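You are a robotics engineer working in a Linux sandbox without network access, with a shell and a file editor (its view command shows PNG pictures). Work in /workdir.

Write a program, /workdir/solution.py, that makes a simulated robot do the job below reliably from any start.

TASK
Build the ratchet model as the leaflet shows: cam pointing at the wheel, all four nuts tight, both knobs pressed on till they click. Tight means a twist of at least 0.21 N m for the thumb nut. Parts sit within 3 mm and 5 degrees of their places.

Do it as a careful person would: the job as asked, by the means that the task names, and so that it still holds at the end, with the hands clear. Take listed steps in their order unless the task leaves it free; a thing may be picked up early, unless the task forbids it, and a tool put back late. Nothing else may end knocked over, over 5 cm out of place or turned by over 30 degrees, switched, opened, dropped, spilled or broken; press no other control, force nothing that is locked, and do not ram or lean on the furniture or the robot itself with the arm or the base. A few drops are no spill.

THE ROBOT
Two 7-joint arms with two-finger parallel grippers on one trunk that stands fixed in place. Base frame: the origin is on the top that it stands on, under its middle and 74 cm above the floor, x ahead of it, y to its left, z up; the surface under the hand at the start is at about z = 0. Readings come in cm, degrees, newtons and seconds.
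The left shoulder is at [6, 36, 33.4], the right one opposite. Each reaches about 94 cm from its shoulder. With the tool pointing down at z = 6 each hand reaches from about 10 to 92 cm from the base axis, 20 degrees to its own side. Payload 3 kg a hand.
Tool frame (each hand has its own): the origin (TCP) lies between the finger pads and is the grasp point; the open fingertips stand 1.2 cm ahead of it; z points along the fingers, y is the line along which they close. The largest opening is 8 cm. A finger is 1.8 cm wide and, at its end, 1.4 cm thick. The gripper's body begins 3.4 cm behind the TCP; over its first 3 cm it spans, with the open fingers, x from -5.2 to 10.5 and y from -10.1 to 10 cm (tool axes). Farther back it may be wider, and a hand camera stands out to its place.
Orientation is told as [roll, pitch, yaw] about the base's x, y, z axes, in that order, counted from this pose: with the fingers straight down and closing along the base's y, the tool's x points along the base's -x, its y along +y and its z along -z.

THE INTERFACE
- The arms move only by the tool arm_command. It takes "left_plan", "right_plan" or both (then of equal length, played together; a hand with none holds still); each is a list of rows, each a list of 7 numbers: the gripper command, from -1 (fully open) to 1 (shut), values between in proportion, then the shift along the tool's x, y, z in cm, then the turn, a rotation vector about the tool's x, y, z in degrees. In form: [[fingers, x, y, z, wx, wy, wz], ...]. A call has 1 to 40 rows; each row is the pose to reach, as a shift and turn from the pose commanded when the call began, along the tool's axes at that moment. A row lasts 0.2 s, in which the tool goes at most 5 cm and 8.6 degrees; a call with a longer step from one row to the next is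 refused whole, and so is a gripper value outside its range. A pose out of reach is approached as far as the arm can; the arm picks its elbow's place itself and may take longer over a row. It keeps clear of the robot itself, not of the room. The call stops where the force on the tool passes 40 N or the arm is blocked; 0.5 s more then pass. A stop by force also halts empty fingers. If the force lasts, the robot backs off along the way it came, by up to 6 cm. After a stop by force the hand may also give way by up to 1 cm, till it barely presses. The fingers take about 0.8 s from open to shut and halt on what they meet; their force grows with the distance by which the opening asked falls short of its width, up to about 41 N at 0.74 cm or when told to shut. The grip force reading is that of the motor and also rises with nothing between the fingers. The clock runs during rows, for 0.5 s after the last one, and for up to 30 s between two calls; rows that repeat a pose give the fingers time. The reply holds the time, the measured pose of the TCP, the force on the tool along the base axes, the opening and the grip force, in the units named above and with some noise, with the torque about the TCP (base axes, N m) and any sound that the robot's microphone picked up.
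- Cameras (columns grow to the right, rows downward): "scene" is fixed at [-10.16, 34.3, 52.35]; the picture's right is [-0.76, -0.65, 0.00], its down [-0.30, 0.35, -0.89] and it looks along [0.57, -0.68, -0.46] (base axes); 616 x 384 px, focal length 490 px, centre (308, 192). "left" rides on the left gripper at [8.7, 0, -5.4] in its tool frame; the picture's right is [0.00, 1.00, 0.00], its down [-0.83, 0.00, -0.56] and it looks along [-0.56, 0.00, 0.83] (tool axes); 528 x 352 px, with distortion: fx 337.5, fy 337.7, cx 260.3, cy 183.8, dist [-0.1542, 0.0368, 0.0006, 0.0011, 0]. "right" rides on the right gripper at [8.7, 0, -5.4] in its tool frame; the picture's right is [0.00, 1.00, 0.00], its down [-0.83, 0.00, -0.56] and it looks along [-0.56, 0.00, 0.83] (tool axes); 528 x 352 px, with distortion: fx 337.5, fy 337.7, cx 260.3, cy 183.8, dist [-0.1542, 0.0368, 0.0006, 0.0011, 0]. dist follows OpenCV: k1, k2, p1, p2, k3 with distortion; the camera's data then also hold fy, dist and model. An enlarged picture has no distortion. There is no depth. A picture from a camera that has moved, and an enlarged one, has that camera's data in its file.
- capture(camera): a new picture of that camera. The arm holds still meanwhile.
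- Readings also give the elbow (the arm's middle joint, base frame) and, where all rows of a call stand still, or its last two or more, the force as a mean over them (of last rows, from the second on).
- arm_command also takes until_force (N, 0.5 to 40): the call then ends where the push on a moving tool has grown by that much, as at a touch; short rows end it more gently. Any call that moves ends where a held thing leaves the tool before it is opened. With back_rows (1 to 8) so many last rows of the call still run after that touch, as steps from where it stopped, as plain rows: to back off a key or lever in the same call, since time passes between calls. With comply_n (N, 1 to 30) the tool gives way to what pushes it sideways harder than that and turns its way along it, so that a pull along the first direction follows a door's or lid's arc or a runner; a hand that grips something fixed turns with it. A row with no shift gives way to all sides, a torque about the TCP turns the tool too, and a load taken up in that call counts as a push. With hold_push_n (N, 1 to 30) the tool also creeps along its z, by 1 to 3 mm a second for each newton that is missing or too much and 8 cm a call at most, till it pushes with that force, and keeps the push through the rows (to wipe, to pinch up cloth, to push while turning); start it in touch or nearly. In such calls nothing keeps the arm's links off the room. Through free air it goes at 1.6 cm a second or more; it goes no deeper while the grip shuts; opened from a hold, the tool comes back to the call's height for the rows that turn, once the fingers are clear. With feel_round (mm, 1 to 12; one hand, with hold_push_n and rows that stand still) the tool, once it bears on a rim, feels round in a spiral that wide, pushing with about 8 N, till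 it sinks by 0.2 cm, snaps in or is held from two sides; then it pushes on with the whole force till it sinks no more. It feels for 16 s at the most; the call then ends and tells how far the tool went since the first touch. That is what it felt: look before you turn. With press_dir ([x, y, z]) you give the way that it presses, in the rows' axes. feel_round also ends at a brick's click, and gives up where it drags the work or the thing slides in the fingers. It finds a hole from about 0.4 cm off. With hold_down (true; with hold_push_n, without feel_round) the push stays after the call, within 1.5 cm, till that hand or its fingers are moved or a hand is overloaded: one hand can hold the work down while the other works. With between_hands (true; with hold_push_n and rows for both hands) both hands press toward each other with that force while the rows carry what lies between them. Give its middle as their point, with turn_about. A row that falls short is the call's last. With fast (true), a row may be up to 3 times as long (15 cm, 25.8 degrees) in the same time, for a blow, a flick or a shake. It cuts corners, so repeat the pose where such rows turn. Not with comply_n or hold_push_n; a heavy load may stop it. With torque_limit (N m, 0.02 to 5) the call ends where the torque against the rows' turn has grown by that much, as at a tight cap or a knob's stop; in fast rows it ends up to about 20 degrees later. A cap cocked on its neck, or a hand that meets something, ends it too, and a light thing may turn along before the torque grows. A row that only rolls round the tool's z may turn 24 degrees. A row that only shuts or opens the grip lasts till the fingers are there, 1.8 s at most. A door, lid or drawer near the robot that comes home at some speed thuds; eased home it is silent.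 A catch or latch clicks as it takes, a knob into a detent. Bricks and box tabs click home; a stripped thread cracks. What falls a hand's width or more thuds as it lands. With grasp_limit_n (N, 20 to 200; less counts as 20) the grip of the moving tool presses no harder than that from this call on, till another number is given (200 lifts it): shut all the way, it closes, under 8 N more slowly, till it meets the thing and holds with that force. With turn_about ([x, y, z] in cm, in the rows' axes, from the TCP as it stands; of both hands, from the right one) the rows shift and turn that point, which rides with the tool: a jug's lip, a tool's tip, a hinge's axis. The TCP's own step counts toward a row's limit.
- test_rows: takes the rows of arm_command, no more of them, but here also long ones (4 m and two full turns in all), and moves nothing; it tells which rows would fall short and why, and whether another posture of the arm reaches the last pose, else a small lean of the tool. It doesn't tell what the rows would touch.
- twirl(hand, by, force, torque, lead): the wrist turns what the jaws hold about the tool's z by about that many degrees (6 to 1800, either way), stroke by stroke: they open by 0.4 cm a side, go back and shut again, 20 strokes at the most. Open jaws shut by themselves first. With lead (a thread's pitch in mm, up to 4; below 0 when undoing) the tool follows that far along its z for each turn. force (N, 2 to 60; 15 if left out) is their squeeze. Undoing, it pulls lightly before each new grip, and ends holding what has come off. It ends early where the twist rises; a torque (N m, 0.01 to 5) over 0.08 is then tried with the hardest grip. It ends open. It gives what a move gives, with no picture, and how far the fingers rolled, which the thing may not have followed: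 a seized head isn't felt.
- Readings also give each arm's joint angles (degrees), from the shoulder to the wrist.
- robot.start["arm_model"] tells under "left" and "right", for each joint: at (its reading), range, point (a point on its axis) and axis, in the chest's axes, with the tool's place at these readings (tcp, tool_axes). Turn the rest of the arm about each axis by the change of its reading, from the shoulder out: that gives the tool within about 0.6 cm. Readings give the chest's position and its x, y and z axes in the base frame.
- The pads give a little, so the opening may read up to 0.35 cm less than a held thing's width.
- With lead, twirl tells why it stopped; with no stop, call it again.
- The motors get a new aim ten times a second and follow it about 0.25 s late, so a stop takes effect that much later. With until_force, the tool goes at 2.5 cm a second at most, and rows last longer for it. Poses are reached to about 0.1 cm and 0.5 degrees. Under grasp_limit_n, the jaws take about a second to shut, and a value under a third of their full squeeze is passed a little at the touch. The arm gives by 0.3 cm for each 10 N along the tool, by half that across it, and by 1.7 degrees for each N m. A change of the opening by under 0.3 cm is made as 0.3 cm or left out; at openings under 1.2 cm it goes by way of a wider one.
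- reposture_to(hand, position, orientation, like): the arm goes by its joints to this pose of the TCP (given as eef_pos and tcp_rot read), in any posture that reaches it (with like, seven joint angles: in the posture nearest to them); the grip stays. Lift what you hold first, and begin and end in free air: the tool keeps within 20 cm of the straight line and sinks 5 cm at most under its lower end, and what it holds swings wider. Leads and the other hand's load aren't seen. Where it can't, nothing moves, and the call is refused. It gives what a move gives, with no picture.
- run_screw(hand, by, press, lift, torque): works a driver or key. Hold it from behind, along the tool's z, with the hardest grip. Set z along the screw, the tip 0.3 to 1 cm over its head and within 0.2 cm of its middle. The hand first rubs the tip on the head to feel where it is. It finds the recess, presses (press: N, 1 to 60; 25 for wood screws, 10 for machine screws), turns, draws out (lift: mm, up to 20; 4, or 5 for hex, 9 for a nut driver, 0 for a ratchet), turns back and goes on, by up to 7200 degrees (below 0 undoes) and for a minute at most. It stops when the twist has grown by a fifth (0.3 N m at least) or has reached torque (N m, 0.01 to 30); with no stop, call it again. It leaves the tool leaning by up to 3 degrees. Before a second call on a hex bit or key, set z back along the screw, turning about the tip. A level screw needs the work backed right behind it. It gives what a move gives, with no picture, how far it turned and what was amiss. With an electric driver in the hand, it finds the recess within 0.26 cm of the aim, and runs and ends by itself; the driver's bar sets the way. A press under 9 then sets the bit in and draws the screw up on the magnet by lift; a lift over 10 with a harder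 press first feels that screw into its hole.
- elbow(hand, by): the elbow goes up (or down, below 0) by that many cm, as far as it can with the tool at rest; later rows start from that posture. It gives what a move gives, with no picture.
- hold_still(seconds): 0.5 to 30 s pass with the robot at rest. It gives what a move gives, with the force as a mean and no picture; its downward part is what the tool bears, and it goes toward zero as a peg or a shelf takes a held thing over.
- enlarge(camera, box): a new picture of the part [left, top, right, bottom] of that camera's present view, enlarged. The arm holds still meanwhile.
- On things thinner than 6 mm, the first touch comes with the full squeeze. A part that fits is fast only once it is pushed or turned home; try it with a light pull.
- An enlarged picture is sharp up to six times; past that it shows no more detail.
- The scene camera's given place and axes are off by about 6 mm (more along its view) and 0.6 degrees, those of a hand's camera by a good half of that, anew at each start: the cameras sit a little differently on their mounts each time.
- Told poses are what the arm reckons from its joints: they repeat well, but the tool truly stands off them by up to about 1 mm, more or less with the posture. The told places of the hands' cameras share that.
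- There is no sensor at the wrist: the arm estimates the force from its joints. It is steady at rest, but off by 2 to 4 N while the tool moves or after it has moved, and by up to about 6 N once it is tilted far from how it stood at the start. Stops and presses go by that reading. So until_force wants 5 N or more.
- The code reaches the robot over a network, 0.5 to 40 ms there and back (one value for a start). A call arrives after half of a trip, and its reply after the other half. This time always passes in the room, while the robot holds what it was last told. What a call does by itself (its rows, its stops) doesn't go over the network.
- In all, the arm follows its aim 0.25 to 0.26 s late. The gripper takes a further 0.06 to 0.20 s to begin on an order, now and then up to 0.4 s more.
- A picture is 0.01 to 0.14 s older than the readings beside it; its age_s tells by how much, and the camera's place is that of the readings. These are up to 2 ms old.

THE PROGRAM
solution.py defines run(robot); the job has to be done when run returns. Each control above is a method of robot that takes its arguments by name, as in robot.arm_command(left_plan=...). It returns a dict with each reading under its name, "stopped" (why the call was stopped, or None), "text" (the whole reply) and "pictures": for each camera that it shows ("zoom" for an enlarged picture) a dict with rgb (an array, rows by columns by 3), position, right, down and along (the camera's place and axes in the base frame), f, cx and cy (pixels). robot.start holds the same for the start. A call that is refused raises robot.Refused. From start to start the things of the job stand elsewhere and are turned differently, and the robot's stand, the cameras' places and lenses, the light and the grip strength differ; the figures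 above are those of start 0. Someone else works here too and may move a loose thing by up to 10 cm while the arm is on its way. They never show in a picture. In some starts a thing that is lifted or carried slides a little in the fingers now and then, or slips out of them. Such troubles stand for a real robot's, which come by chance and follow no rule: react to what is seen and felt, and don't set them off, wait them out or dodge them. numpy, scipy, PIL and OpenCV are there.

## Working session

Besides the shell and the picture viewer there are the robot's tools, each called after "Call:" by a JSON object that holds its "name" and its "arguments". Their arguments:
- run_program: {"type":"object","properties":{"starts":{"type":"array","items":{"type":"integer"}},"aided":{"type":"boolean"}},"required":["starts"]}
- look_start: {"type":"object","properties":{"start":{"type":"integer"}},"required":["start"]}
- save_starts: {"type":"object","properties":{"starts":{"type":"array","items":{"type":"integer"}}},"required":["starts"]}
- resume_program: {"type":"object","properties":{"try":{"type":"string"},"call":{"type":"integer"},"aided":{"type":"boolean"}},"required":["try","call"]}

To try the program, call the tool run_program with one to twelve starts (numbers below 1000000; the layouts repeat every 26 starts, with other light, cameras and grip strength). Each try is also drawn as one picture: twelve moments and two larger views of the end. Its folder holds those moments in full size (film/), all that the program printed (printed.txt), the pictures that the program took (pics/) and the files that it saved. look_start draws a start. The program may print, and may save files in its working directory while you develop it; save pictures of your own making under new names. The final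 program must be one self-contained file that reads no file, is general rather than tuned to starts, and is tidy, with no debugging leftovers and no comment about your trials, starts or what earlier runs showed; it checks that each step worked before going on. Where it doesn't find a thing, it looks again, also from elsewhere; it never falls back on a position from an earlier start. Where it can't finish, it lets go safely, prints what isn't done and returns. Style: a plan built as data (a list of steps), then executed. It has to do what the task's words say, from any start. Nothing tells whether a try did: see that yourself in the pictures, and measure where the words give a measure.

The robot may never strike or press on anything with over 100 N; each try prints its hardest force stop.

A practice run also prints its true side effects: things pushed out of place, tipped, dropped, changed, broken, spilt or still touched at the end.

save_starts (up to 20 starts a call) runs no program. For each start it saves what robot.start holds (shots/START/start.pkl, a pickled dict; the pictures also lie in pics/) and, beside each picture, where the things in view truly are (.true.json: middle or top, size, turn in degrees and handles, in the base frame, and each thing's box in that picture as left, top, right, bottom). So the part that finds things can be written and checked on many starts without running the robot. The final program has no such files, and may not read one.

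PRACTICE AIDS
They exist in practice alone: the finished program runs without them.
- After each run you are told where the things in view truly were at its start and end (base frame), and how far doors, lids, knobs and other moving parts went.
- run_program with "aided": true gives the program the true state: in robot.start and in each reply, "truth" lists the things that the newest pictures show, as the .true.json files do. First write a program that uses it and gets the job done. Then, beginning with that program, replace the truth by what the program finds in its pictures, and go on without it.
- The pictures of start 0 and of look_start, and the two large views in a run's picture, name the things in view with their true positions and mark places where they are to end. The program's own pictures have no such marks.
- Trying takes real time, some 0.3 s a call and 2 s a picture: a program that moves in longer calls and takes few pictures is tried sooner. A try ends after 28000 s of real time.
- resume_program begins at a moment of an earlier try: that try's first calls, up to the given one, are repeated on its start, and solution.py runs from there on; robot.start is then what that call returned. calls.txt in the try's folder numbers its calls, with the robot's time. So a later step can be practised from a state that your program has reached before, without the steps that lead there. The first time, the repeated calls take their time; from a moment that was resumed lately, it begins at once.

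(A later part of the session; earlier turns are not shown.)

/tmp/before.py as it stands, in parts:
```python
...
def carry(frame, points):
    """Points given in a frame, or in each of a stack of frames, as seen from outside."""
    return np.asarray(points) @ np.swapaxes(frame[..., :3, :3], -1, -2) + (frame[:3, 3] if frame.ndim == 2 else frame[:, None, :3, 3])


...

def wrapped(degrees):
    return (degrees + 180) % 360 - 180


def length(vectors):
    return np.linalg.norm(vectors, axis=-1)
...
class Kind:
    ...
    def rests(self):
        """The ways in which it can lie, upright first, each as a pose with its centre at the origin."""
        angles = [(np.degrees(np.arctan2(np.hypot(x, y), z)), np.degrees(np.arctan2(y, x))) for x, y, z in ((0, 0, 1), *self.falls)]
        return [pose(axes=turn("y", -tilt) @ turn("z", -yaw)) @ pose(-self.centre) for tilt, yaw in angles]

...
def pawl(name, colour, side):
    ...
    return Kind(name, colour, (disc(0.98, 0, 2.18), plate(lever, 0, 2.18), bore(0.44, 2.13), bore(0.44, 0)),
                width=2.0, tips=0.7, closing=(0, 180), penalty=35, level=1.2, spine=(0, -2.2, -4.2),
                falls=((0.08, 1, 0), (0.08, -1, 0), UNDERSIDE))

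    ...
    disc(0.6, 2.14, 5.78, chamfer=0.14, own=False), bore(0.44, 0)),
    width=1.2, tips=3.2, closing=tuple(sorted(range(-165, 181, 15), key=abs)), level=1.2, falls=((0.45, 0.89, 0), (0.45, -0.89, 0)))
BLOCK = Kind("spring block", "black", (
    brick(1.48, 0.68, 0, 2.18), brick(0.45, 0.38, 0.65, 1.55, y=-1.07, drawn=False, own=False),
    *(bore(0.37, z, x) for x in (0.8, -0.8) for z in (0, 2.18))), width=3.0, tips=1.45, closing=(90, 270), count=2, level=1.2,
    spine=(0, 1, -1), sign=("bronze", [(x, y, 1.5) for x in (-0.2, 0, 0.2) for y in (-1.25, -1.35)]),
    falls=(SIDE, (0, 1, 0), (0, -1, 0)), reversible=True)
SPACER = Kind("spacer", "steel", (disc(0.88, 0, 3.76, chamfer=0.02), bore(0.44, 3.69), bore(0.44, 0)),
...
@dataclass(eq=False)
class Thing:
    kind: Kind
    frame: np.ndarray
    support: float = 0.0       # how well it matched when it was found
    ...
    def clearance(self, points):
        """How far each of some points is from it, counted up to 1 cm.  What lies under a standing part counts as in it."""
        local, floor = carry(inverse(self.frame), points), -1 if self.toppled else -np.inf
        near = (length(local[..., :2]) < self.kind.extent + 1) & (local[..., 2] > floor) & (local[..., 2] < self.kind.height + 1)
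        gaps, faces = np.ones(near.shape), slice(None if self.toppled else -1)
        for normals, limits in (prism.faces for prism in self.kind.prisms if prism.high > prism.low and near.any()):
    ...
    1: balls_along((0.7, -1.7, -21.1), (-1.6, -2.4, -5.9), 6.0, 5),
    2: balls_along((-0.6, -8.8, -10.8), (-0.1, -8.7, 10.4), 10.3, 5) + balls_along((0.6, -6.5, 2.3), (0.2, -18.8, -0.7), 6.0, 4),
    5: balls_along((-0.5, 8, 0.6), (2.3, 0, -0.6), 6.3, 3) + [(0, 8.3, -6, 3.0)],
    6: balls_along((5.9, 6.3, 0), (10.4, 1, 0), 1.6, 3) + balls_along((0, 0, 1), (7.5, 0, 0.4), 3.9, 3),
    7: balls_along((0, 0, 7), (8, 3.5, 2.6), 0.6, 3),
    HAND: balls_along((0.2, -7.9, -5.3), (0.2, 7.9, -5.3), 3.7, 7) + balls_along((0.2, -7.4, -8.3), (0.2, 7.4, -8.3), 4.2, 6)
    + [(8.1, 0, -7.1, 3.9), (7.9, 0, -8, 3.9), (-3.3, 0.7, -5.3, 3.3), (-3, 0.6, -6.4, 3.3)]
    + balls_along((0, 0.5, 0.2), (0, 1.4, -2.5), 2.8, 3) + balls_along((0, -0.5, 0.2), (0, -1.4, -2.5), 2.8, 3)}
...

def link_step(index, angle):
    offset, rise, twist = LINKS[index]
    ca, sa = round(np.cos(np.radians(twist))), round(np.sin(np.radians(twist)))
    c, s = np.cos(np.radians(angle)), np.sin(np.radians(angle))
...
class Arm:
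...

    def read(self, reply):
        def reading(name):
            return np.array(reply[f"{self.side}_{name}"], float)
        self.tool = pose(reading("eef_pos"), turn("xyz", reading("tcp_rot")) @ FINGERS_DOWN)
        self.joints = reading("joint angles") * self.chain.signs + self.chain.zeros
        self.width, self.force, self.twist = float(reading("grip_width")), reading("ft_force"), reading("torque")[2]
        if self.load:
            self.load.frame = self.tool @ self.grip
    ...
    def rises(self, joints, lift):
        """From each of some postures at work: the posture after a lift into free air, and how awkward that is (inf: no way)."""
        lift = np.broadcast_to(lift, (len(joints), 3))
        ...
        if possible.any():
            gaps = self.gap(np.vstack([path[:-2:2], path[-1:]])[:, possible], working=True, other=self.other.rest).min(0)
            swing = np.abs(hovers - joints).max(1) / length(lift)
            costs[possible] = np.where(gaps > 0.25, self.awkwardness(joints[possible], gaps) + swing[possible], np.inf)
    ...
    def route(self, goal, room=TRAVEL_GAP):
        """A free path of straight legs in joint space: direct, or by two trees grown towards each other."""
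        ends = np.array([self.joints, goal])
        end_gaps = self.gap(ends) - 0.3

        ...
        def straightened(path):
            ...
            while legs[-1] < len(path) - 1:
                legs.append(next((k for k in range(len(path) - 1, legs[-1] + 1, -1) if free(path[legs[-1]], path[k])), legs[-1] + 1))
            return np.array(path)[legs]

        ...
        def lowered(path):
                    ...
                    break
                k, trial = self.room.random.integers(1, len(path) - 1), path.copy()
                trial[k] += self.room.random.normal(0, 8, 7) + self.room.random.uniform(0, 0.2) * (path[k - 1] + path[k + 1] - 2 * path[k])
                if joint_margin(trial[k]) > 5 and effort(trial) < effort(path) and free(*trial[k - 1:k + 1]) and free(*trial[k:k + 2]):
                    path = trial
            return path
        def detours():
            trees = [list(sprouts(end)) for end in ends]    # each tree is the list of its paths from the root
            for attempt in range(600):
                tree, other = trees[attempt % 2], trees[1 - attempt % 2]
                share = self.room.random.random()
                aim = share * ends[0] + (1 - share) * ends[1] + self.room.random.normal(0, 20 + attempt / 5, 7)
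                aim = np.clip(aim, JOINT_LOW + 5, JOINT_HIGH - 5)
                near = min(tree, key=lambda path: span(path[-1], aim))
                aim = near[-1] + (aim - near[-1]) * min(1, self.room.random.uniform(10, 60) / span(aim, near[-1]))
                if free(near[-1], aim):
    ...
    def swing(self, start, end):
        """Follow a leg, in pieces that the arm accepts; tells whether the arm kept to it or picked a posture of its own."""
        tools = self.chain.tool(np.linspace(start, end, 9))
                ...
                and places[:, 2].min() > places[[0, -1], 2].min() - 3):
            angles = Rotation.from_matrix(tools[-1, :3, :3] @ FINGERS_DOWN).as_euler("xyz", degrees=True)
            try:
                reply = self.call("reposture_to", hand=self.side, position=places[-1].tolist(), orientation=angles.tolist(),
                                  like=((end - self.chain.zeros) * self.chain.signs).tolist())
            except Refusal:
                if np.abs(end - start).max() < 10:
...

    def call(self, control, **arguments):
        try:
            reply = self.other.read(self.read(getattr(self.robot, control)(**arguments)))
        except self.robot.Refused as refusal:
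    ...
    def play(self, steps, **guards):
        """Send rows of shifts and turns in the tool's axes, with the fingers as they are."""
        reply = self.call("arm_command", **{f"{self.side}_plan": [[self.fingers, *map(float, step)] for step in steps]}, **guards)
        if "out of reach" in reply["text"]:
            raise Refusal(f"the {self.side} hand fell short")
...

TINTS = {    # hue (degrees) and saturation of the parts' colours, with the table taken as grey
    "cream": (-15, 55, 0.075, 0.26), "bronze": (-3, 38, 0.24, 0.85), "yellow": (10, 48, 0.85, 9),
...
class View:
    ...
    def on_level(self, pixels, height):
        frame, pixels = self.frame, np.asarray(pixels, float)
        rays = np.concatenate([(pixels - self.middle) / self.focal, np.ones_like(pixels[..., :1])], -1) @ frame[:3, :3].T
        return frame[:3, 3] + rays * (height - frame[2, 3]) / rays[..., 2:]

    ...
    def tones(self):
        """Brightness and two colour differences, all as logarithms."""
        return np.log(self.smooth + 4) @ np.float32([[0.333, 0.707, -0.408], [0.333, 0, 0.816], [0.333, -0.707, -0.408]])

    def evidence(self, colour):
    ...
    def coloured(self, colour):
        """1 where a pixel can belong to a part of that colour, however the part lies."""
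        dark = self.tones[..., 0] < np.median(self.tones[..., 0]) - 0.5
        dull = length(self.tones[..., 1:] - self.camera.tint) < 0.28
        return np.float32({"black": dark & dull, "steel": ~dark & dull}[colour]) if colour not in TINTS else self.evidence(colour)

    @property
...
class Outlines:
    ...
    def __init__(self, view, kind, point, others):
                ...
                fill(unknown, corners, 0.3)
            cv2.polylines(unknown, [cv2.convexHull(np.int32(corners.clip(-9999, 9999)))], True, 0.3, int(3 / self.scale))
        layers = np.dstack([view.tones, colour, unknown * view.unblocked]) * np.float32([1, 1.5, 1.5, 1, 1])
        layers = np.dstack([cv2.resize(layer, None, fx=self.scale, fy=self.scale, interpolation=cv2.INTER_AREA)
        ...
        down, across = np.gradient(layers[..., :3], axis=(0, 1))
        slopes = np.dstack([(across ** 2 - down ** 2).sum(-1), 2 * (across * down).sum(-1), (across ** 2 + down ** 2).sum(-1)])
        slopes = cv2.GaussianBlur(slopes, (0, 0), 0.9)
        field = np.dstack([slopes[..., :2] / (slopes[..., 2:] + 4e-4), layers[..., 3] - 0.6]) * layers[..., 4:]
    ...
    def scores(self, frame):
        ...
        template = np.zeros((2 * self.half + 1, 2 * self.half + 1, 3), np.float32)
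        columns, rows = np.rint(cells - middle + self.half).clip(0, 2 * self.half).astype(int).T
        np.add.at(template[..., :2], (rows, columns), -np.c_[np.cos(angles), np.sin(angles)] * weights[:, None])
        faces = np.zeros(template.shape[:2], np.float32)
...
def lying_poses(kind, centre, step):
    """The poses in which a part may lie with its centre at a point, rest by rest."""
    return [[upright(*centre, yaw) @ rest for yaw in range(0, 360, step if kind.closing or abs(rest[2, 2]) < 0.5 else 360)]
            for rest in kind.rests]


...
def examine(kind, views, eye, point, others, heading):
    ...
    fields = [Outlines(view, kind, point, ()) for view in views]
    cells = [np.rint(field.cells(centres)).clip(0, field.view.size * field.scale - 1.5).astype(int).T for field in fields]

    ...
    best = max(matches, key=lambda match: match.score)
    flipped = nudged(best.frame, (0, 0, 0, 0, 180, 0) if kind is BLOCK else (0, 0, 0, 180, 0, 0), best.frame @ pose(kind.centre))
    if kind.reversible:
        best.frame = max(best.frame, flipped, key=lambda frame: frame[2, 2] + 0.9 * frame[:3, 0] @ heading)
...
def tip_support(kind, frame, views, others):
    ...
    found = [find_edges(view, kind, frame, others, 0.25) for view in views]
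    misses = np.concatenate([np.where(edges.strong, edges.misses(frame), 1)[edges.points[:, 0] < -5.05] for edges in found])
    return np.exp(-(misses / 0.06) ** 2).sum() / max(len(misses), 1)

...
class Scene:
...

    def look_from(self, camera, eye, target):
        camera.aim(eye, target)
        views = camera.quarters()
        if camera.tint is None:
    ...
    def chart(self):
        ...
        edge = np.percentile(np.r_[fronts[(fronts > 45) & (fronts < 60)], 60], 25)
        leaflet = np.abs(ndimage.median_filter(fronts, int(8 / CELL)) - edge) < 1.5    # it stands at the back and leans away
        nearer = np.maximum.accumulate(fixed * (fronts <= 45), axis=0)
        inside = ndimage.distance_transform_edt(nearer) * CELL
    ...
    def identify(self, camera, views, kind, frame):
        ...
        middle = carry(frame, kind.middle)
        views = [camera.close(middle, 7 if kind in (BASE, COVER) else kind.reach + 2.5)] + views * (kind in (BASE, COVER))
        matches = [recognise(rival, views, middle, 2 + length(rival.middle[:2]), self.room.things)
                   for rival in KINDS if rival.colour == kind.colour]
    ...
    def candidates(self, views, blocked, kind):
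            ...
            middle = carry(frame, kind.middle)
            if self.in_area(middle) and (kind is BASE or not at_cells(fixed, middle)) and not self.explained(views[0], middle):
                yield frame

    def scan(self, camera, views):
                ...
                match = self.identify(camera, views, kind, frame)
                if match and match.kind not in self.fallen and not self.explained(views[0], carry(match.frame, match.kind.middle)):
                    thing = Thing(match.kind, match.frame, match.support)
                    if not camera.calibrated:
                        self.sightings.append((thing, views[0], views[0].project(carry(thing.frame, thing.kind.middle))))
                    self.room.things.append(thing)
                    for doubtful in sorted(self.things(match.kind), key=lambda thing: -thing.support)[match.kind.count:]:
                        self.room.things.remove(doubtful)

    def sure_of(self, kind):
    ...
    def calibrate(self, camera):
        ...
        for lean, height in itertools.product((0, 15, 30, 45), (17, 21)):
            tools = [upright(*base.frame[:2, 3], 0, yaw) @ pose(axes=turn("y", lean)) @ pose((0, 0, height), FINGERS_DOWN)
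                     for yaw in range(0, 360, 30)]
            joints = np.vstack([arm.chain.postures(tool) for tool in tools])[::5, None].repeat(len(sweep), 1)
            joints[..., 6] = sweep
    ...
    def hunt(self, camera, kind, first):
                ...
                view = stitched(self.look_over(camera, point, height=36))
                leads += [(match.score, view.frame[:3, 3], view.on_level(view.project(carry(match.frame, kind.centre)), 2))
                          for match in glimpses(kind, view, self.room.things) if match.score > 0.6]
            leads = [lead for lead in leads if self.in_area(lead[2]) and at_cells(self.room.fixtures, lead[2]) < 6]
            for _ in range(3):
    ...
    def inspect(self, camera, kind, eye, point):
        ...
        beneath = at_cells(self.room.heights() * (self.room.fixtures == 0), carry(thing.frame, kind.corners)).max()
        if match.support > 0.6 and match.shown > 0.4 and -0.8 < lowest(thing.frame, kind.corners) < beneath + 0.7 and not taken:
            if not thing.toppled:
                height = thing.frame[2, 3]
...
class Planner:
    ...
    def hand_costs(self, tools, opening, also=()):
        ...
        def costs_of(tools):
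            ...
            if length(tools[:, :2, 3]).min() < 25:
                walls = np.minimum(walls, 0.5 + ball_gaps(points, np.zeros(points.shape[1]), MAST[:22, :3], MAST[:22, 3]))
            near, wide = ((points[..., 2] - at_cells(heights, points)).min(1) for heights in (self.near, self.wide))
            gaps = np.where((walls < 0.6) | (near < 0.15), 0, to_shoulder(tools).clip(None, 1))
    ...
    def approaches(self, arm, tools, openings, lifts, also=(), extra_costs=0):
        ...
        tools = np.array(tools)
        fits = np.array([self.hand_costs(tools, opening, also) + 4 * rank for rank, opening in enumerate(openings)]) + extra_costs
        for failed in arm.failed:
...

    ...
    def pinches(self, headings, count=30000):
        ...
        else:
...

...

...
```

```bash
cd /workdir/dev; cat > _e.py <<'E'
from ed import *
def S(f,*pairs):
    import glob
    path=[p[9:] for p in glob.glob('/workdir/src/%s*.py'%f)][0]
    for a,b in zip(pairs[::2],pairs[1::2]): sub(path,a,b)
S('1_',
'''    return np.asarray(points) @ np.swapaxes(frame[..., :3, :3], -1, -2) + (frame[:3, 3] if frame.ndim == 2 else frame[:, None, :3, 3])
''','''    origin = frame[:3, 3] if frame.ndim == 2 else frame[:, None, :3, 3]
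    return np.asarray(points) @ np.swapaxes(frame[..., :3, :3], -1, -2) + origin
''',
'''def wrapped(degrees):
    return (degrees + 180) % 360 - 180


''','')
S('2_',
'''        angles = [(np.degrees(np.arctan2(np.hypot(x, y), z)), np.degrees(np.arctan2(y, x))) for x, y, z in ((0, 0, 1), *self.falls)]
''','''        angles = [np.degrees([np.arctan2(np.hypot(x, y), z), np.arctan2(y, x)]) for x, y, z in ((0, 0, 1), *self.falls)]
''',
'''level=1.2, falls=((0.45, 0.89, 0), (0.45, -0.89, 0)))''','''level=1.2,
    falls=((0.45, 0.89, 0), (0.45, -0.89, 0)))''',
'''for z in (0, 2.18))), width=3.0, tips=1.45, closing=(90, 270), count=2, level=1.2,
    spine=(0, 1, -1), sign=''','''for z in (0, 2.18))),
    width=3.0, tips=1.45, closing=(90, 270), count=2, level=1.2, spine=(0, 1, -1),
    sign=''',
'''"""How far each of some points is from it, counted up to 1 cm.  What lies under a standing part counts as in it."""''',
'''"""How far each of some points is from it, up to 1 cm.  What lies under a standing part counts as in it."""''',
'''        near = (length(local[..., :2]) < self.kind.extent + 1) & (local[..., 2] > floor) & (local[..., 2] < self.kind.height + 1)
''','''        radii, heights = length(local[..., :2]), local[..., 2]
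        near = (radii < self.kind.extent + 1) & (heights > floor) & (heights < self.kind.height + 1)
''',
'''class Thing:
''','''class Thing:
    """One part, and what is known of it."""
''')
S('4_',
'''10.3, 5) + balls_along((0.6, -6.5''','''10.3, 5)
    + balls_along((0.6, -6.5''',
'''3.7, 7) + balls_along((0.2, -7.4''','''3.7, 7)
    + balls_along((0.2, -7.4''',
'''def link_step(index, angle):
''','''def link_step(index, angle):
    """The pose of a link in the frame of the one before it."""
''',
'''"""From each of some postures at work: the posture after a lift into free air, and how awkward that is (inf: no way)."""''',
'''"""From each of some postures: the one after a lift into free air, and how awkward that is (inf: no way)."""''',
'''            gaps = self.gap(np.vstack([path[:-2:2], path[-1:]])[:, possible], working=True, other=self.other.rest).min(0)
''','''            passed = np.vstack([path[:-2:2], path[-1:]])[:, possible]
            gaps = self.gap(passed, working=True, other=self.other.rest).min(0)
''',
'''                legs.append(next((k for k in range(len(path) - 1, legs[-1] + 1, -1) if free(path[legs[-1]], path[k])), legs[-1] + 1))
''','''                short_cuts = (k for k in range(len(path) - 1, legs[-1] + 1, -1) if free(path[legs[-1]], path[k]))
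                legs.append(next(short_cuts, legs[-1] + 1))
''',
'''        ends = np.array([self.joints, goal])
''','''        ends, random = np.array([self.joints, goal]), self.room.random
''',
'''                k, trial = self.room.random.integers(1, len(path) - 1), path.copy()
                trial[k] += self.room.random.normal(0, 8, 7) + self.room.random.uniform(0, 0.2) * (path[k - 1] + path[k + 1] - 2 * path[k])
                if joint_margin(trial[k]) > 5 and effort(trial) < effort(path) and free(*trial[k - 1:k + 1]) and free(*trial[k:k + 2]):
''','''                k, trial = random.integers(1, len(path) - 1), path.copy()
                trial[k] += random.normal(0, 8, 7) + random.uniform(0, 0.2) * (path[k - 1] + path[k + 1] - 2 * path[k])
                if (joint_margin(trial[k]) > 5 and effort(trial) < effort(path)
                        and free(trial[k - 1], trial[k]) and free(trial[k], trial[k + 1])):
''',
'''            trees = [list(sprouts(end)) for end in ends]    # each tree is the list of its paths from the root
''','''            """Paths that join the two trees; each tree is the list of its paths from the root."""
            trees = [list(sprouts(end)) for end in ends]
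''',
'share = self.room.random.random()','share = random.random()',
'+ self.room.random.normal(0, 20','+ random.normal(0, 20',
'self.room.random.uniform(10, 60)','random.uniform(10, 60)',
'''"""Follow a leg, in pieces that the arm accepts; tells whether the arm kept to it or picked a posture of its own."""''',
'''"""Follow a leg, in pieces that the arm accepts; tells whether the arm kept to the postures asked for."""''',
'''                reply = self.call("reposture_to", hand=self.side, position=places[-1].tolist(), orientation=angles.tolist(),
                                  like=((end - self.chain.zeros) * self.chain.signs).tolist())
''','''                reply = self.call("reposture_to", hand=self.side, position=places[-1].tolist(),
                                  orientation=angles.tolist(), like=((end - self.chain.zeros) * self.chain.signs).tolist())
'''.replace('''orientation=angles.tolist(), like=((end - self.chain.zeros) * self.chain.signs).tolist())''','''orientation=angles.tolist(), like=readings.tolist())'''),
'''.as_euler("xyz", degrees=True)
''','''.as_euler("xyz", degrees=True)
            readings = (end - self.chain.zeros) * self.chain.signs
''',
'''        reply = self.call("arm_command", **{f"{self.side}_plan": [[self.fingers, *map(float, step)] for step in steps]}, **guards)
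''','''        rows = [[self.fingers, *map(float, step)] for step in steps]
        reply = self.call("arm_command", **{f"{self.side}_plan": rows}, **guards)
''',
'''        self.width, self.force, self.twist = float(reading("grip_width")), reading("ft_force"), reading("torque")[2]
''','''        self.width, self.twist = float(reading("grip_width")), reading("torque")[2]
''',
'''    def read(self, reply):
''','''    def read(self, reply):
        """Take this arm's readings from a reply."""
''',
'''    def call(self, control, **arguments):
''','''    def call(self, control, **arguments):
        """Use one of the robot's controls, listen for clicks, and see that any load is still held."""
''')
S('5_',
'''        rays = np.concatenate([(pixels - self.middle) / self.focal, np.ones_like(pixels[..., :1])], -1) @ frame[:3, :3].T
''','''        local = np.concatenate([(pixels - self.middle) / self.focal, np.ones_like(pixels[..., :1])], -1)
        rays = local @ frame[:3, :3].T
''',
'''        return np.log(self.smooth + 4) @ np.float32([[0.333, 0.707, -0.408], [0.333, 0, 0.816], [0.333, -0.707, -0.408]])
''','''        return np.log(self.smooth + 4) @ RGB_TO_TONES
''',
'''TINTS = {''','''RGB_TO_TONES = np.float32([[0.333, 0.707, -0.408], [0.333, 0, 0.816], [0.333, -0.707, -0.408]])
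TINTS = {''',
'''        dark = self.tones[..., 0] < np''','''        if colour in TINTS:
            return self.evidence(colour)
        dark = self.tones[..., 0] < np''',
'''        return np.float32({"black": dark & dull, "steel": ~dark & dull}[colour]) if colour not in TINTS else self.evidence(colour)
''','''        return np.float32(dull & (dark if colour == "black" else ~dark))
''')
S('6_fitting.py'[:-3]+'[.]'[:0]+'',) if 0 else None
f='src/6_fitting.py'
for a,b in [
('''0.15 * side if flat else 0.01) for x, y, dx, dy in rim]
''','''0.15 * side if flat else 0.01)
                 for x, y, dx, dy in rim]
'''),
('''prism.high, dx, dy, 0, 0, 0, 0, 0.01 if prism.chamfer else -0.01)
                 for x, y, dx, dy in rim if not flat]''','''prism.high, dx, dy, 0, 0, 0, 0,
                  0.01 if prism.chamfer else -0.01) for x, y, dx, dy in rim if not flat]'''),
('''0, 0, 0, 0) for z in np.arange(prism.low + 0.2''','''0, 0, 0, 0)
                 for z in np.arange(prism.low + 0.2'''),
('''        result |= np.where(speeds < 0, crossings, 0).max(1).clip(0) < np.where(speeds > 0, crossings, 1).min(1).clip(None, 1)
''','''        enters, leaves = np.where(speeds < 0, crossings, 0).max(1), np.where(speeds > 0, crossings, 1).min(1)
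        result |= enters.clip(0) < leaves.clip(None, 1)
'''),
('''    return Edges(view, points, pixels + offsets[:, None] * normals, normals, scales,
                 peaks[rows, best - 1] & (top > 0.06), shown.mean(), ndimage''','''    return Edges(view, points, pixels + offsets[:, None] * normals, normals, scales,
                 peaks[rows, best - 1] & (top > 0.06), shown.mean(),
                 ndimage'''),
('''def find_edges(view, kind, frame, others, reach):
''','''def find_edges(view, kind, frame, others, reach):
    """Look across each visible edge of the drawing, as far as a reach, for the edge in the picture."""
'''),
('''axes=np.eye(3), mount_slack=np.zeros(6)):''','''axes=np.eye(3),
           mount_slack=np.zeros(6)):'''),
('''    yaws = range(0, 180 if kind.sign or kind is COVER else 360, 6 if close or kind is BASE else 20) if kind.closing else [0]
''','''    period, step = 180 if kind.sign or kind is COVER else 360, 6 if close or kind is BASE else 20
    yaws = range(0, period, step) if kind.closing else [0]
'''),
('''ON_AXIS, (0.2, 0.1)) for yaw in range(10, 360, 10)]''','''ON_AXIS, (0.2, 0.1))
                  for yaw in range(10, 360, 10)]'''),
('''    return replace(match, frame=twin) if sign_strength(kind, twin, views) > sign_strength(kind, frame, views) + 0.2 else match
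''','''    if sign_strength(kind, twin, views) > sign_strength(kind, frame, views) + 0.2:
        return replace(match, frame=twin)
    return match
''')]: sub(f,a,b)
S('6_fitting_b',
'''            cv2.polylines(unknown, [cv2.convexHull(np.int32(corners.clip(-9999, 9999)))], True, 0.3, int(3 / self.scale))
''','''            hull = cv2.convexHull(np.int32(corners.clip(-9999, 9999)))
            cv2.polylines(unknown, [hull], True, 0.3, int(3 / self.scale))
''',
'''2 * (across * down).sum(-1), (across ** 2 + down ** 2).sum(-1)])''','''2 * (across * down).sum(-1),
                            (across ** 2 + down ** 2).sum(-1)])''',
'''    return [[upright(*centre, yaw) @ rest for yaw in range(0, 360, step if kind.closing or abs(rest[2, 2]) < 0.5 else 360)]
            for rest in kind.rests]
''','''    steps = [step if kind.closing or abs(rest[2, 2]) < 0.5 else 360 for rest in kind.rests]
    return [[upright(*centre, yaw) @ rest for yaw in range(0, 360, each)] for rest, each in zip(kind.rests, steps)]
''',
'''.astype(int).T for field in fields]''','''.astype(int).T
             for field in fields]''',
'''    flipped = nudged(best.frame, (0, 0, 0, 0, 180, 0) if kind is BLOCK else (0, 0, 0, 180, 0, 0), best.frame @ pose(kind.centre))
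''','''    flip = (0, 0, 0, 0, 180, 0) if kind is BLOCK else (0, 0, 0, 180, 0, 0)
    flipped = nudged(best.frame, flip, best.frame @ pose(kind.centre))
''',
'''[edges.points[:, 0] < -5.05] for edges in found])''','''[edges.points[:, 0] < -5.05]
                             for edges in found])''')
S('7_',
'''        leaflet = np.abs(ndimage.median_filter(fronts, int(8 / CELL)) - edge) < 1.5    # it stands at the back and leans away
''','''        # the leaflet stands at the back of the table and leans away
        leaflet = np.abs(ndimage.median_filter(fronts, int(8 / CELL)) - edge) < 1.5
''',
'''    def look_from(self, camera, eye, target):
''','''    def look_from(self, camera, eye, target):
        """Pictures from a place; the first ones also tell how the table's grey shows in this camera."""
''',
'''        views = [camera.close(middle, 7 if kind in (BASE, COVER) else kind.reach + 2.5)] + views * (kind in (BASE, COVER))
''','''        views = [camera.close(middle, 7)] + views if kind in (BASE, COVER) else [camera.close(middle, kind.reach + 2.5)]
''',
'''            if self.in_area(middle) and (kind is BASE or not at_cells(fixed, middle)) and not self.explained(views[0], middle):
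''','''            on_table = self.in_area(middle) and (kind is BASE or not at_cells(fixed, middle))
            if on_table and not self.explained(views[0], middle):
''',
'''                if match and match.kind not in self.fallen and not self.explained(views[0], carry(match.frame, match.kind.middle)):
                    thing = Thing(match.kind, match.frame, match.support)
                    if not camera.calibrated:
                        self.sightings.append((thing, views[0], views[0].project(carry(thing.frame, thing.kind.middle))))
                    self.room.things.append(thing)
                    for doubtful in sorted(self.things(match.kind), key=lambda thing: -thing.support)[match.kind.count:]:
                        self.room.things.remove(doubtful)
''','''                if match and match.kind not in self.fallen:
                    self.add(Thing(match.kind, match.frame, match.support), views[0])

    def add(self, thing, view):
        """Note a part unless it is known already; of too many of a kind, the most doubtful one is dropped."""
        kind, middle = thing.kind, carry(thing.frame, thing.kind.middle)
        if self.explained(view, middle):
            return
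        if not view.camera.calibrated:
            self.sightings.append((thing, view, view.project(middle)))
        self.room.things.append(thing)
        for doubtful in sorted(self.things(kind), key=lambda other: -other.support)[kind.count:]:
            self.room.things.remove(doubtful)
''',
'''            tools = [upright(*base.frame[:2, 3], 0, yaw) @ pose(axes=turn("y", lean)) @ pose((0, 0, height), FINGERS_DOWN)
                     for yaw in range(0, 360, 30)]
''','''            overhead = pose(axes=turn("y", lean)) @ pose((0, 0, height), FINGERS_DOWN)
            tools = [upright(*base.frame[:2, 3], 0, yaw) @ overhead for yaw in range(0, 360, 30)]
''',
'''                leads += [(match.score, view.frame[:3, 3], view.on_level(view.project(carry(match.frame, kind.centre)), 2))
                          for match in glimpses(kind, view, self.room.things) if match.score > 0.6]
''','''                for match in glimpses(kind, view, self.room.things):
                    place = view.on_level(view.project(carry(match.frame, kind.centre)), 2)
                    leads += [(match.score, view.frame[:3, 3], place)] if match.score > 0.6 else []
''',
'''        if match.support > 0.6 and match.shown > 0.4 and -0.8 < lowest(thing.frame, kind.corners) < beneath + 0.7 and not taken:
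''','''        resting = -0.8 < lowest(thing.frame, kind.corners) < beneath + 0.7
        if match.support > 0.6 and match.shown > 0.4 and resting and not taken:
''')
S('8_',
'''                walls = np.minimum(walls, 0.5 + ball_gaps(points, np.zeros(points.shape[1]), MAST[:22, :3], MAST[:22, 3]))
''','''                mast = ball_gaps(points, np.zeros(points.shape[1]), MAST[:22, :3], MAST[:22, 3])
                walls = np.minimum(walls, 0.5 + mast)
''',
'''        fits = np.array([self.hand_costs(tools, opening, also) + 4 * rank for rank, opening in enumerate(openings)]) + extra_costs
''','''        fits = np.array([self.hand_costs(tools, opening, also) + 4 * rank + extra_costs
                         for rank, opening in enumerate(openings)])
''',
'''                    if self.hand_costs(pose(steps) @ tool, opening, also).max() < np.inf and (not across or self.clears(steps)):
''','''                    passes = self.hand_costs(pose(steps) @ tool, opening, also).max() < np.inf
                    if passes and (not across or self.clears(steps)):
''',
'''"""Holds picked at random on the thing as it lies: the tool poses, the points pinched, and how poor each hold is."""''',
'''"""Holds picked at random on the thing as it lies: the tool poses, the points pinched, how poor each is."""''',
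'''        swung = pose(axes=Rotation.from_rotvec(tools[:, :3, 1] * swings[:, None], degrees=True).as_matrix()) @ pose(-anchors)
''','''        turns = Rotation.from_rotvec(tools[:, :3, 1] * swings[:, None], degrees=True).as_matrix()
        swung = pose(axes=turns) @ pose(-anchors)
''',
'''            for take in itertools.islice(self.approaches(arm, tools, (3.2, 4.5, 6.2, OPEN), LIFTS, [self.thing], costs), 8):
''','''            takes = self.approaches(arm, tools, (3.2, 4.5, 6.2, OPEN), LIFTS, [self.thing], costs)
            for take in itertools.islice(takes, 8):
''',
'''"""Holds that take a toppled thing to a free spot and turn it towards upright, or at least get it into the open."""''',
'''"""Holds that take a toppled thing to a free spot and turn it towards upright, or at least get it out."""''',
'''            yield from self.rough_ways(arms, spots, yaw_of(frame) + np.arange(90, 450, 180 if self.kind.closing else 5), 90)
''','''            headings = yaw_of(frame) + np.arange(90, 450, 180 if self.kind.closing else 5)
            yield from self.rough_ways(arms, spots, headings, 90)
''',
'''                        yield arm, Approach(pose(shift) @ tool, path[-1, best], hovers[best], lift, OPEN, -gaps[best]), -shift
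''','''                        outside = Approach(pose(shift) @ tool, path[-1, best], hovers[best], lift, OPEN, -gaps[best])
                        yield arm, outside, -shift
''',
'drawing the base out to where the hands can work on it','drawing the base out to where there is room',
'''ROOM_FOR_WORKS, ROOM_FOR_SPACERS, ROOM_FOR_NUTS = (PAWL_PINS + BLOCK_PINS + [MAIN_POST], 21.0), (STUDS, 19.5), (STUDS, 22.5)
''','''ROOM_FOR_WORKS = (PAWL_PINS + BLOCK_PINS + [MAIN_POST], 21.0)
ROOM_FOR_SPACERS = (STUDS, 19.5)
ROOM_FOR_NUTS = (STUDS, 22.5)
''',
'''    tall = np.minimum(at_cells(ndimage.distance_transform_edt(room.fixtures < 9) * CELL, places), room.to_walls(places) - 6)
''','''    fixtures = at_cells(ndimage.distance_transform_edt(room.fixtures < 9) * CELL, places)
    tall = np.minimum(fixtures, room.to_walls(places) - 6)
''',
'''for prism in thing.kind.prisms]) for thing in planner.others]''','''for prism in thing.kind.prisms])
                for thing in planner.others]''',
'''        gaps = np.array([length((np.abs(carry(inverse(frame), points)[:, :2]) - slab.outline[0]).clip(0)) for frame in frames])
''','''        gaps = np.array([length((np.abs(carry(inverse(frame), points)[:, :2]) - slab.outline[0]).clip(0))
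                         for frame in frames])
''',
'''        options += [(blocking[n] @ [2.5 + 0.6 * thing.kind.extent for thing in planner.others] + (0.3 + 0.05 * pushed) * n, post, heading, frames[:n + 1], blocking[n])
''','''        clearing = blocking @ [2.5 + 0.6 * thing.kind.extent for thing in planner.others]
        options += [(clearing[n] + (0.3 + 0.05 * pushed) * n, post, heading, frames[:n + 1], blocking[n])
''',
'''        shift, blockers = (len(frames) - 1) * turn("z", heading)[:, 0], list(itertools.compress(planner.others, blocking))
''','''        shift = (len(frames) - 1) * turn("z", heading)[:, 0]
        blockers = list(itertools.compress(planner.others, blocking))
''')
S('9_',
'''(balls[:, :2] @ normal - radii).min())) for normal, offset in near_walls]''','''(balls[:, :2] @ normal - radii).min()))
                           for normal, offset in near_walls]''',
'''        for eye, target in (((34, -36, 52), (36, -46, 0)), ((38, -32, 56), (38, -54, 0)), ((30, -26, 50), (32, -40, 0))):
''','''        for eye, target in WALL_STATIONS:
''',
'''STATIONS = [(32, 42, 34, 40), (34, 70, 36, 70), (22, 55, 14, 55), (26, 18, 18, 14), (52, 15, 56, 11)]
''','',
'''IN_HAND = (0.15''','''# where the camera stands and what it looks at: first to find the side wall, then with y counted from that wall
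WALL_STATIONS = [((34, -36, 52), (36, -46, 0)), ((38, -32, 56), (38, -54, 0)), ((30, -26, 50), (32, -40, 0))]
STATIONS = [(32, 42, 34, 40), (34, 70, 36, 70), (22, 55, 14, 55), (26, 18, 18, 14), (52, 15, 56, 11)]
IN_HAND = (0.15''',
'''            thing.frame = match.frame if kind.closing or thing.toppled else pose(match.frame[:3, 3], thing.frame[:3, :3])
''','''            turn_matters = kind.closing or thing.toppled
            thing.frame = match.frame if turn_matters else pose(match.frame[:3, 3], thing.frame[:3, :3])
''',
'''            planners = [Planner(self.room, thing) for thing in [thing for thing in loose if thing.frame[2, 3] > 0.3] or loose]
''','''            on_base = [thing for thing in loose if thing.frame[2, 3] > 0.3]
            planners = [Planner(self.room, thing) for thing in on_base or loose]
''',
'''                if not way and not any(planners[0].stops(self.arms, goal, leans)) and self.make_room(([place.seat[:2, 3]], 26.0)):
''','''                cramped = not way and not any(planners[0].stops(self.arms, goal, leans))
                if cramped and self.make_room(([place.seat[:2, 3]], 26.0)):
''',
'''"""Draw the base away from the robot's body until some places on it can be worked on; tells whether it was moved."""''',
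'''"""Draw the base out until some places on it can be worked on; tells whether it was moved."""''',
'''FACE + 2.2), Place(RED_PAWL''','''FACE + 2.2),
         Place(RED_PAWL''',
'''    def take(self, way):
''','''    def take(self, way):
        """Measure a part from above and again from close by, grip it, and lift it."""
''',
'''    def draw_base(self, haul):
''','''    def draw_base(self, haul):
        """Slide the base along the table by one of its posts, and measure where it ends."""
''')
sub('dev/tail_log.py','''def pack(v):''','''def wrapped(d): return (d+180)%360-180
def pack(v):''')
sub('dev/tail_log.py',"    CLOCK[0]=reply['clock']\n","    CLOCK[0]=reply['clock']; self.force=np.array(reply[self.side+'_ft_force'])\n")
sub('dev/build.py',"'DEBUG=None\\n'","'DEBUG=None\\ndef wrapped(d): return (d+180)%360-180\\n'")
E
python3 _e.py && python3 build.py && python3 _a.py; grep -n '.\{121,\}' ../solution.py; python3 -c "import lib"; wc -l ../solution.py; diff <(cat /tmp/before.py) ../solution.py | grep -c '^[<>]'
```

```text
['__init__', '__init__', '__init__', 'costs_of']
2593 ../solution.py
241
```

```bash
cd /workdir; grep -n -i -E "DEBUG|print\(|open\(|pickle|start [0-9]|layout|trial" solution.py | cut -c1-140; tail -42 solution.py; cp solution.py dev/final_a.py
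```

```text
668:                k, trial = random.integers(1, len(path) - 1), path.copy()
669:                trial[k] += random.normal(0, 8, 7) + random.uniform(0, 0.2) * (path[k - 1] + path[k + 1] - 2 * path[k])
670:                if (joint_margin(trial[k]) > 5 and effort(trial) < effort(path)
671:                        and free(trial[k - 1], trial[k]) and free(trial[k], trial[k + 1])):
672:                    path = trial
1059:    trials = np.array(list(itertools.product(*(values if wanted else [0] for values, wanted in zip(ranges, searched)))))
1060:    scores = -1e-3 * length(trials)
1064:        index = np.rint(count / 2 - 0.5 + 200 * trials @ rates / edges.scales).astype(int).clip(0, count - 1)
1066:    return nudged(frame, trials[scores.argmax()], pivot)
2539:                print(f"{step.words}: {trouble}")
2591:            print("Not done: " + "; ".join(step.words for step in PLAN[number:]) + ".")
2593:    print("The ratchet model is built.")

def putting(place, where):
    return Step(f"put the {place.kind.name} {where}", Builder.put, (place,))


STUD_TOP = FACE + 5.7
PAWLS = (Place(GREEN_PAWL, upright(*PAWL_PINS[0], FACE), FACE + 2.2),
         Place(RED_PAWL, upright(*PAWL_PINS[1], FACE), FACE + 2.2))
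CAM_PLACE = Place(CAM, upright(*CAM_PIN, FACE), FACE + 2.2, beside=PAWLS)
NUTS = [Place(NUT, upright(*stud, 5.88), STUD_TOP, rest=0.74) for stud in STUDS]
KNOBS = [Place(YELLOW_KNOB, upright(*CAM_PIN, 6.1), FACE + 5.8, rest=0.18),
         Place(PURPLE_KNOB, upright(*MAIN_POST, 6.1), FACE + 6.0, rest=0.18)]
PLAN = [
    Step("find the parts", Builder.survey),
    Step("make room for the works", Builder.make_room, (ROOM_FOR_WORKS,)),
    putting(Place(BUSH, upright(*MAIN_POST, FACE), FACE + 2.8), "on the main post"),
    putting(Place(WHEEL, upright(*MAIN_POST, FACE + 1.0), FACE + 2.8), "on the bush"),
    *(putting(place, "on its pin") for place in PAWLS),
    putting(CAM_PLACE, "between the pawls, pointing at the wheel"),
    putting(Place(BLOCK, upright(1.8, 5.2, FACE), FACE + 1.6, beside=PAWLS[:1]), "beside the green pawl"),
    putting(Place(BLOCK, upright(1.8, -5.2, FACE, 180), FACE + 1.6, beside=PAWLS[1:]), "beside the red pawl"),
    Step("make room for the spacers", Builder.make_room, (ROOM_FOR_SPACERS,)),
    *(putting(Place(SPACER, upright(*stud, FACE), STUD_TOP), f"on stud {n}") for n, stud in enumerate(STUDS, 1)),
    putting(Place(COVER, upright(0, 0, FACE + 3.8), FACE + 6.0, beside=(*PAWLS, CAM_PLACE)), "on the spacers"),
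    Step("make room for the nuts", Builder.make_room, (ROOM_FOR_NUTS,)),
    *(step for n, place in enumerate(NUTS, 1)
      for step in (putting(place, f"on stud {n}"), Step(f"tighten nut {n}", Builder.tighten, (place,)))),
    *(step for place in KNOBS
      for step in (putting(place, "on its shaft"), Step(f"press the {place.kind.name} on", Builder.press, (place,)))),
    Step("see that the cam points at the wheel", Builder.aim, (CAM_PLACE, KNOBS[0])),
    Step("take the hands clear", Builder.withdraw),
]


def run(robot):
    builder = Builder(robot)
    for number, step in enumerate(PLAN):
        if not builder.attempt(step):
            builder.attempt(PLAN[-1])
            print("Not done: " + "; ".join(step.words for step in PLAN[number:]) + ".")
            return
    print("The ratchet model is built.")
```

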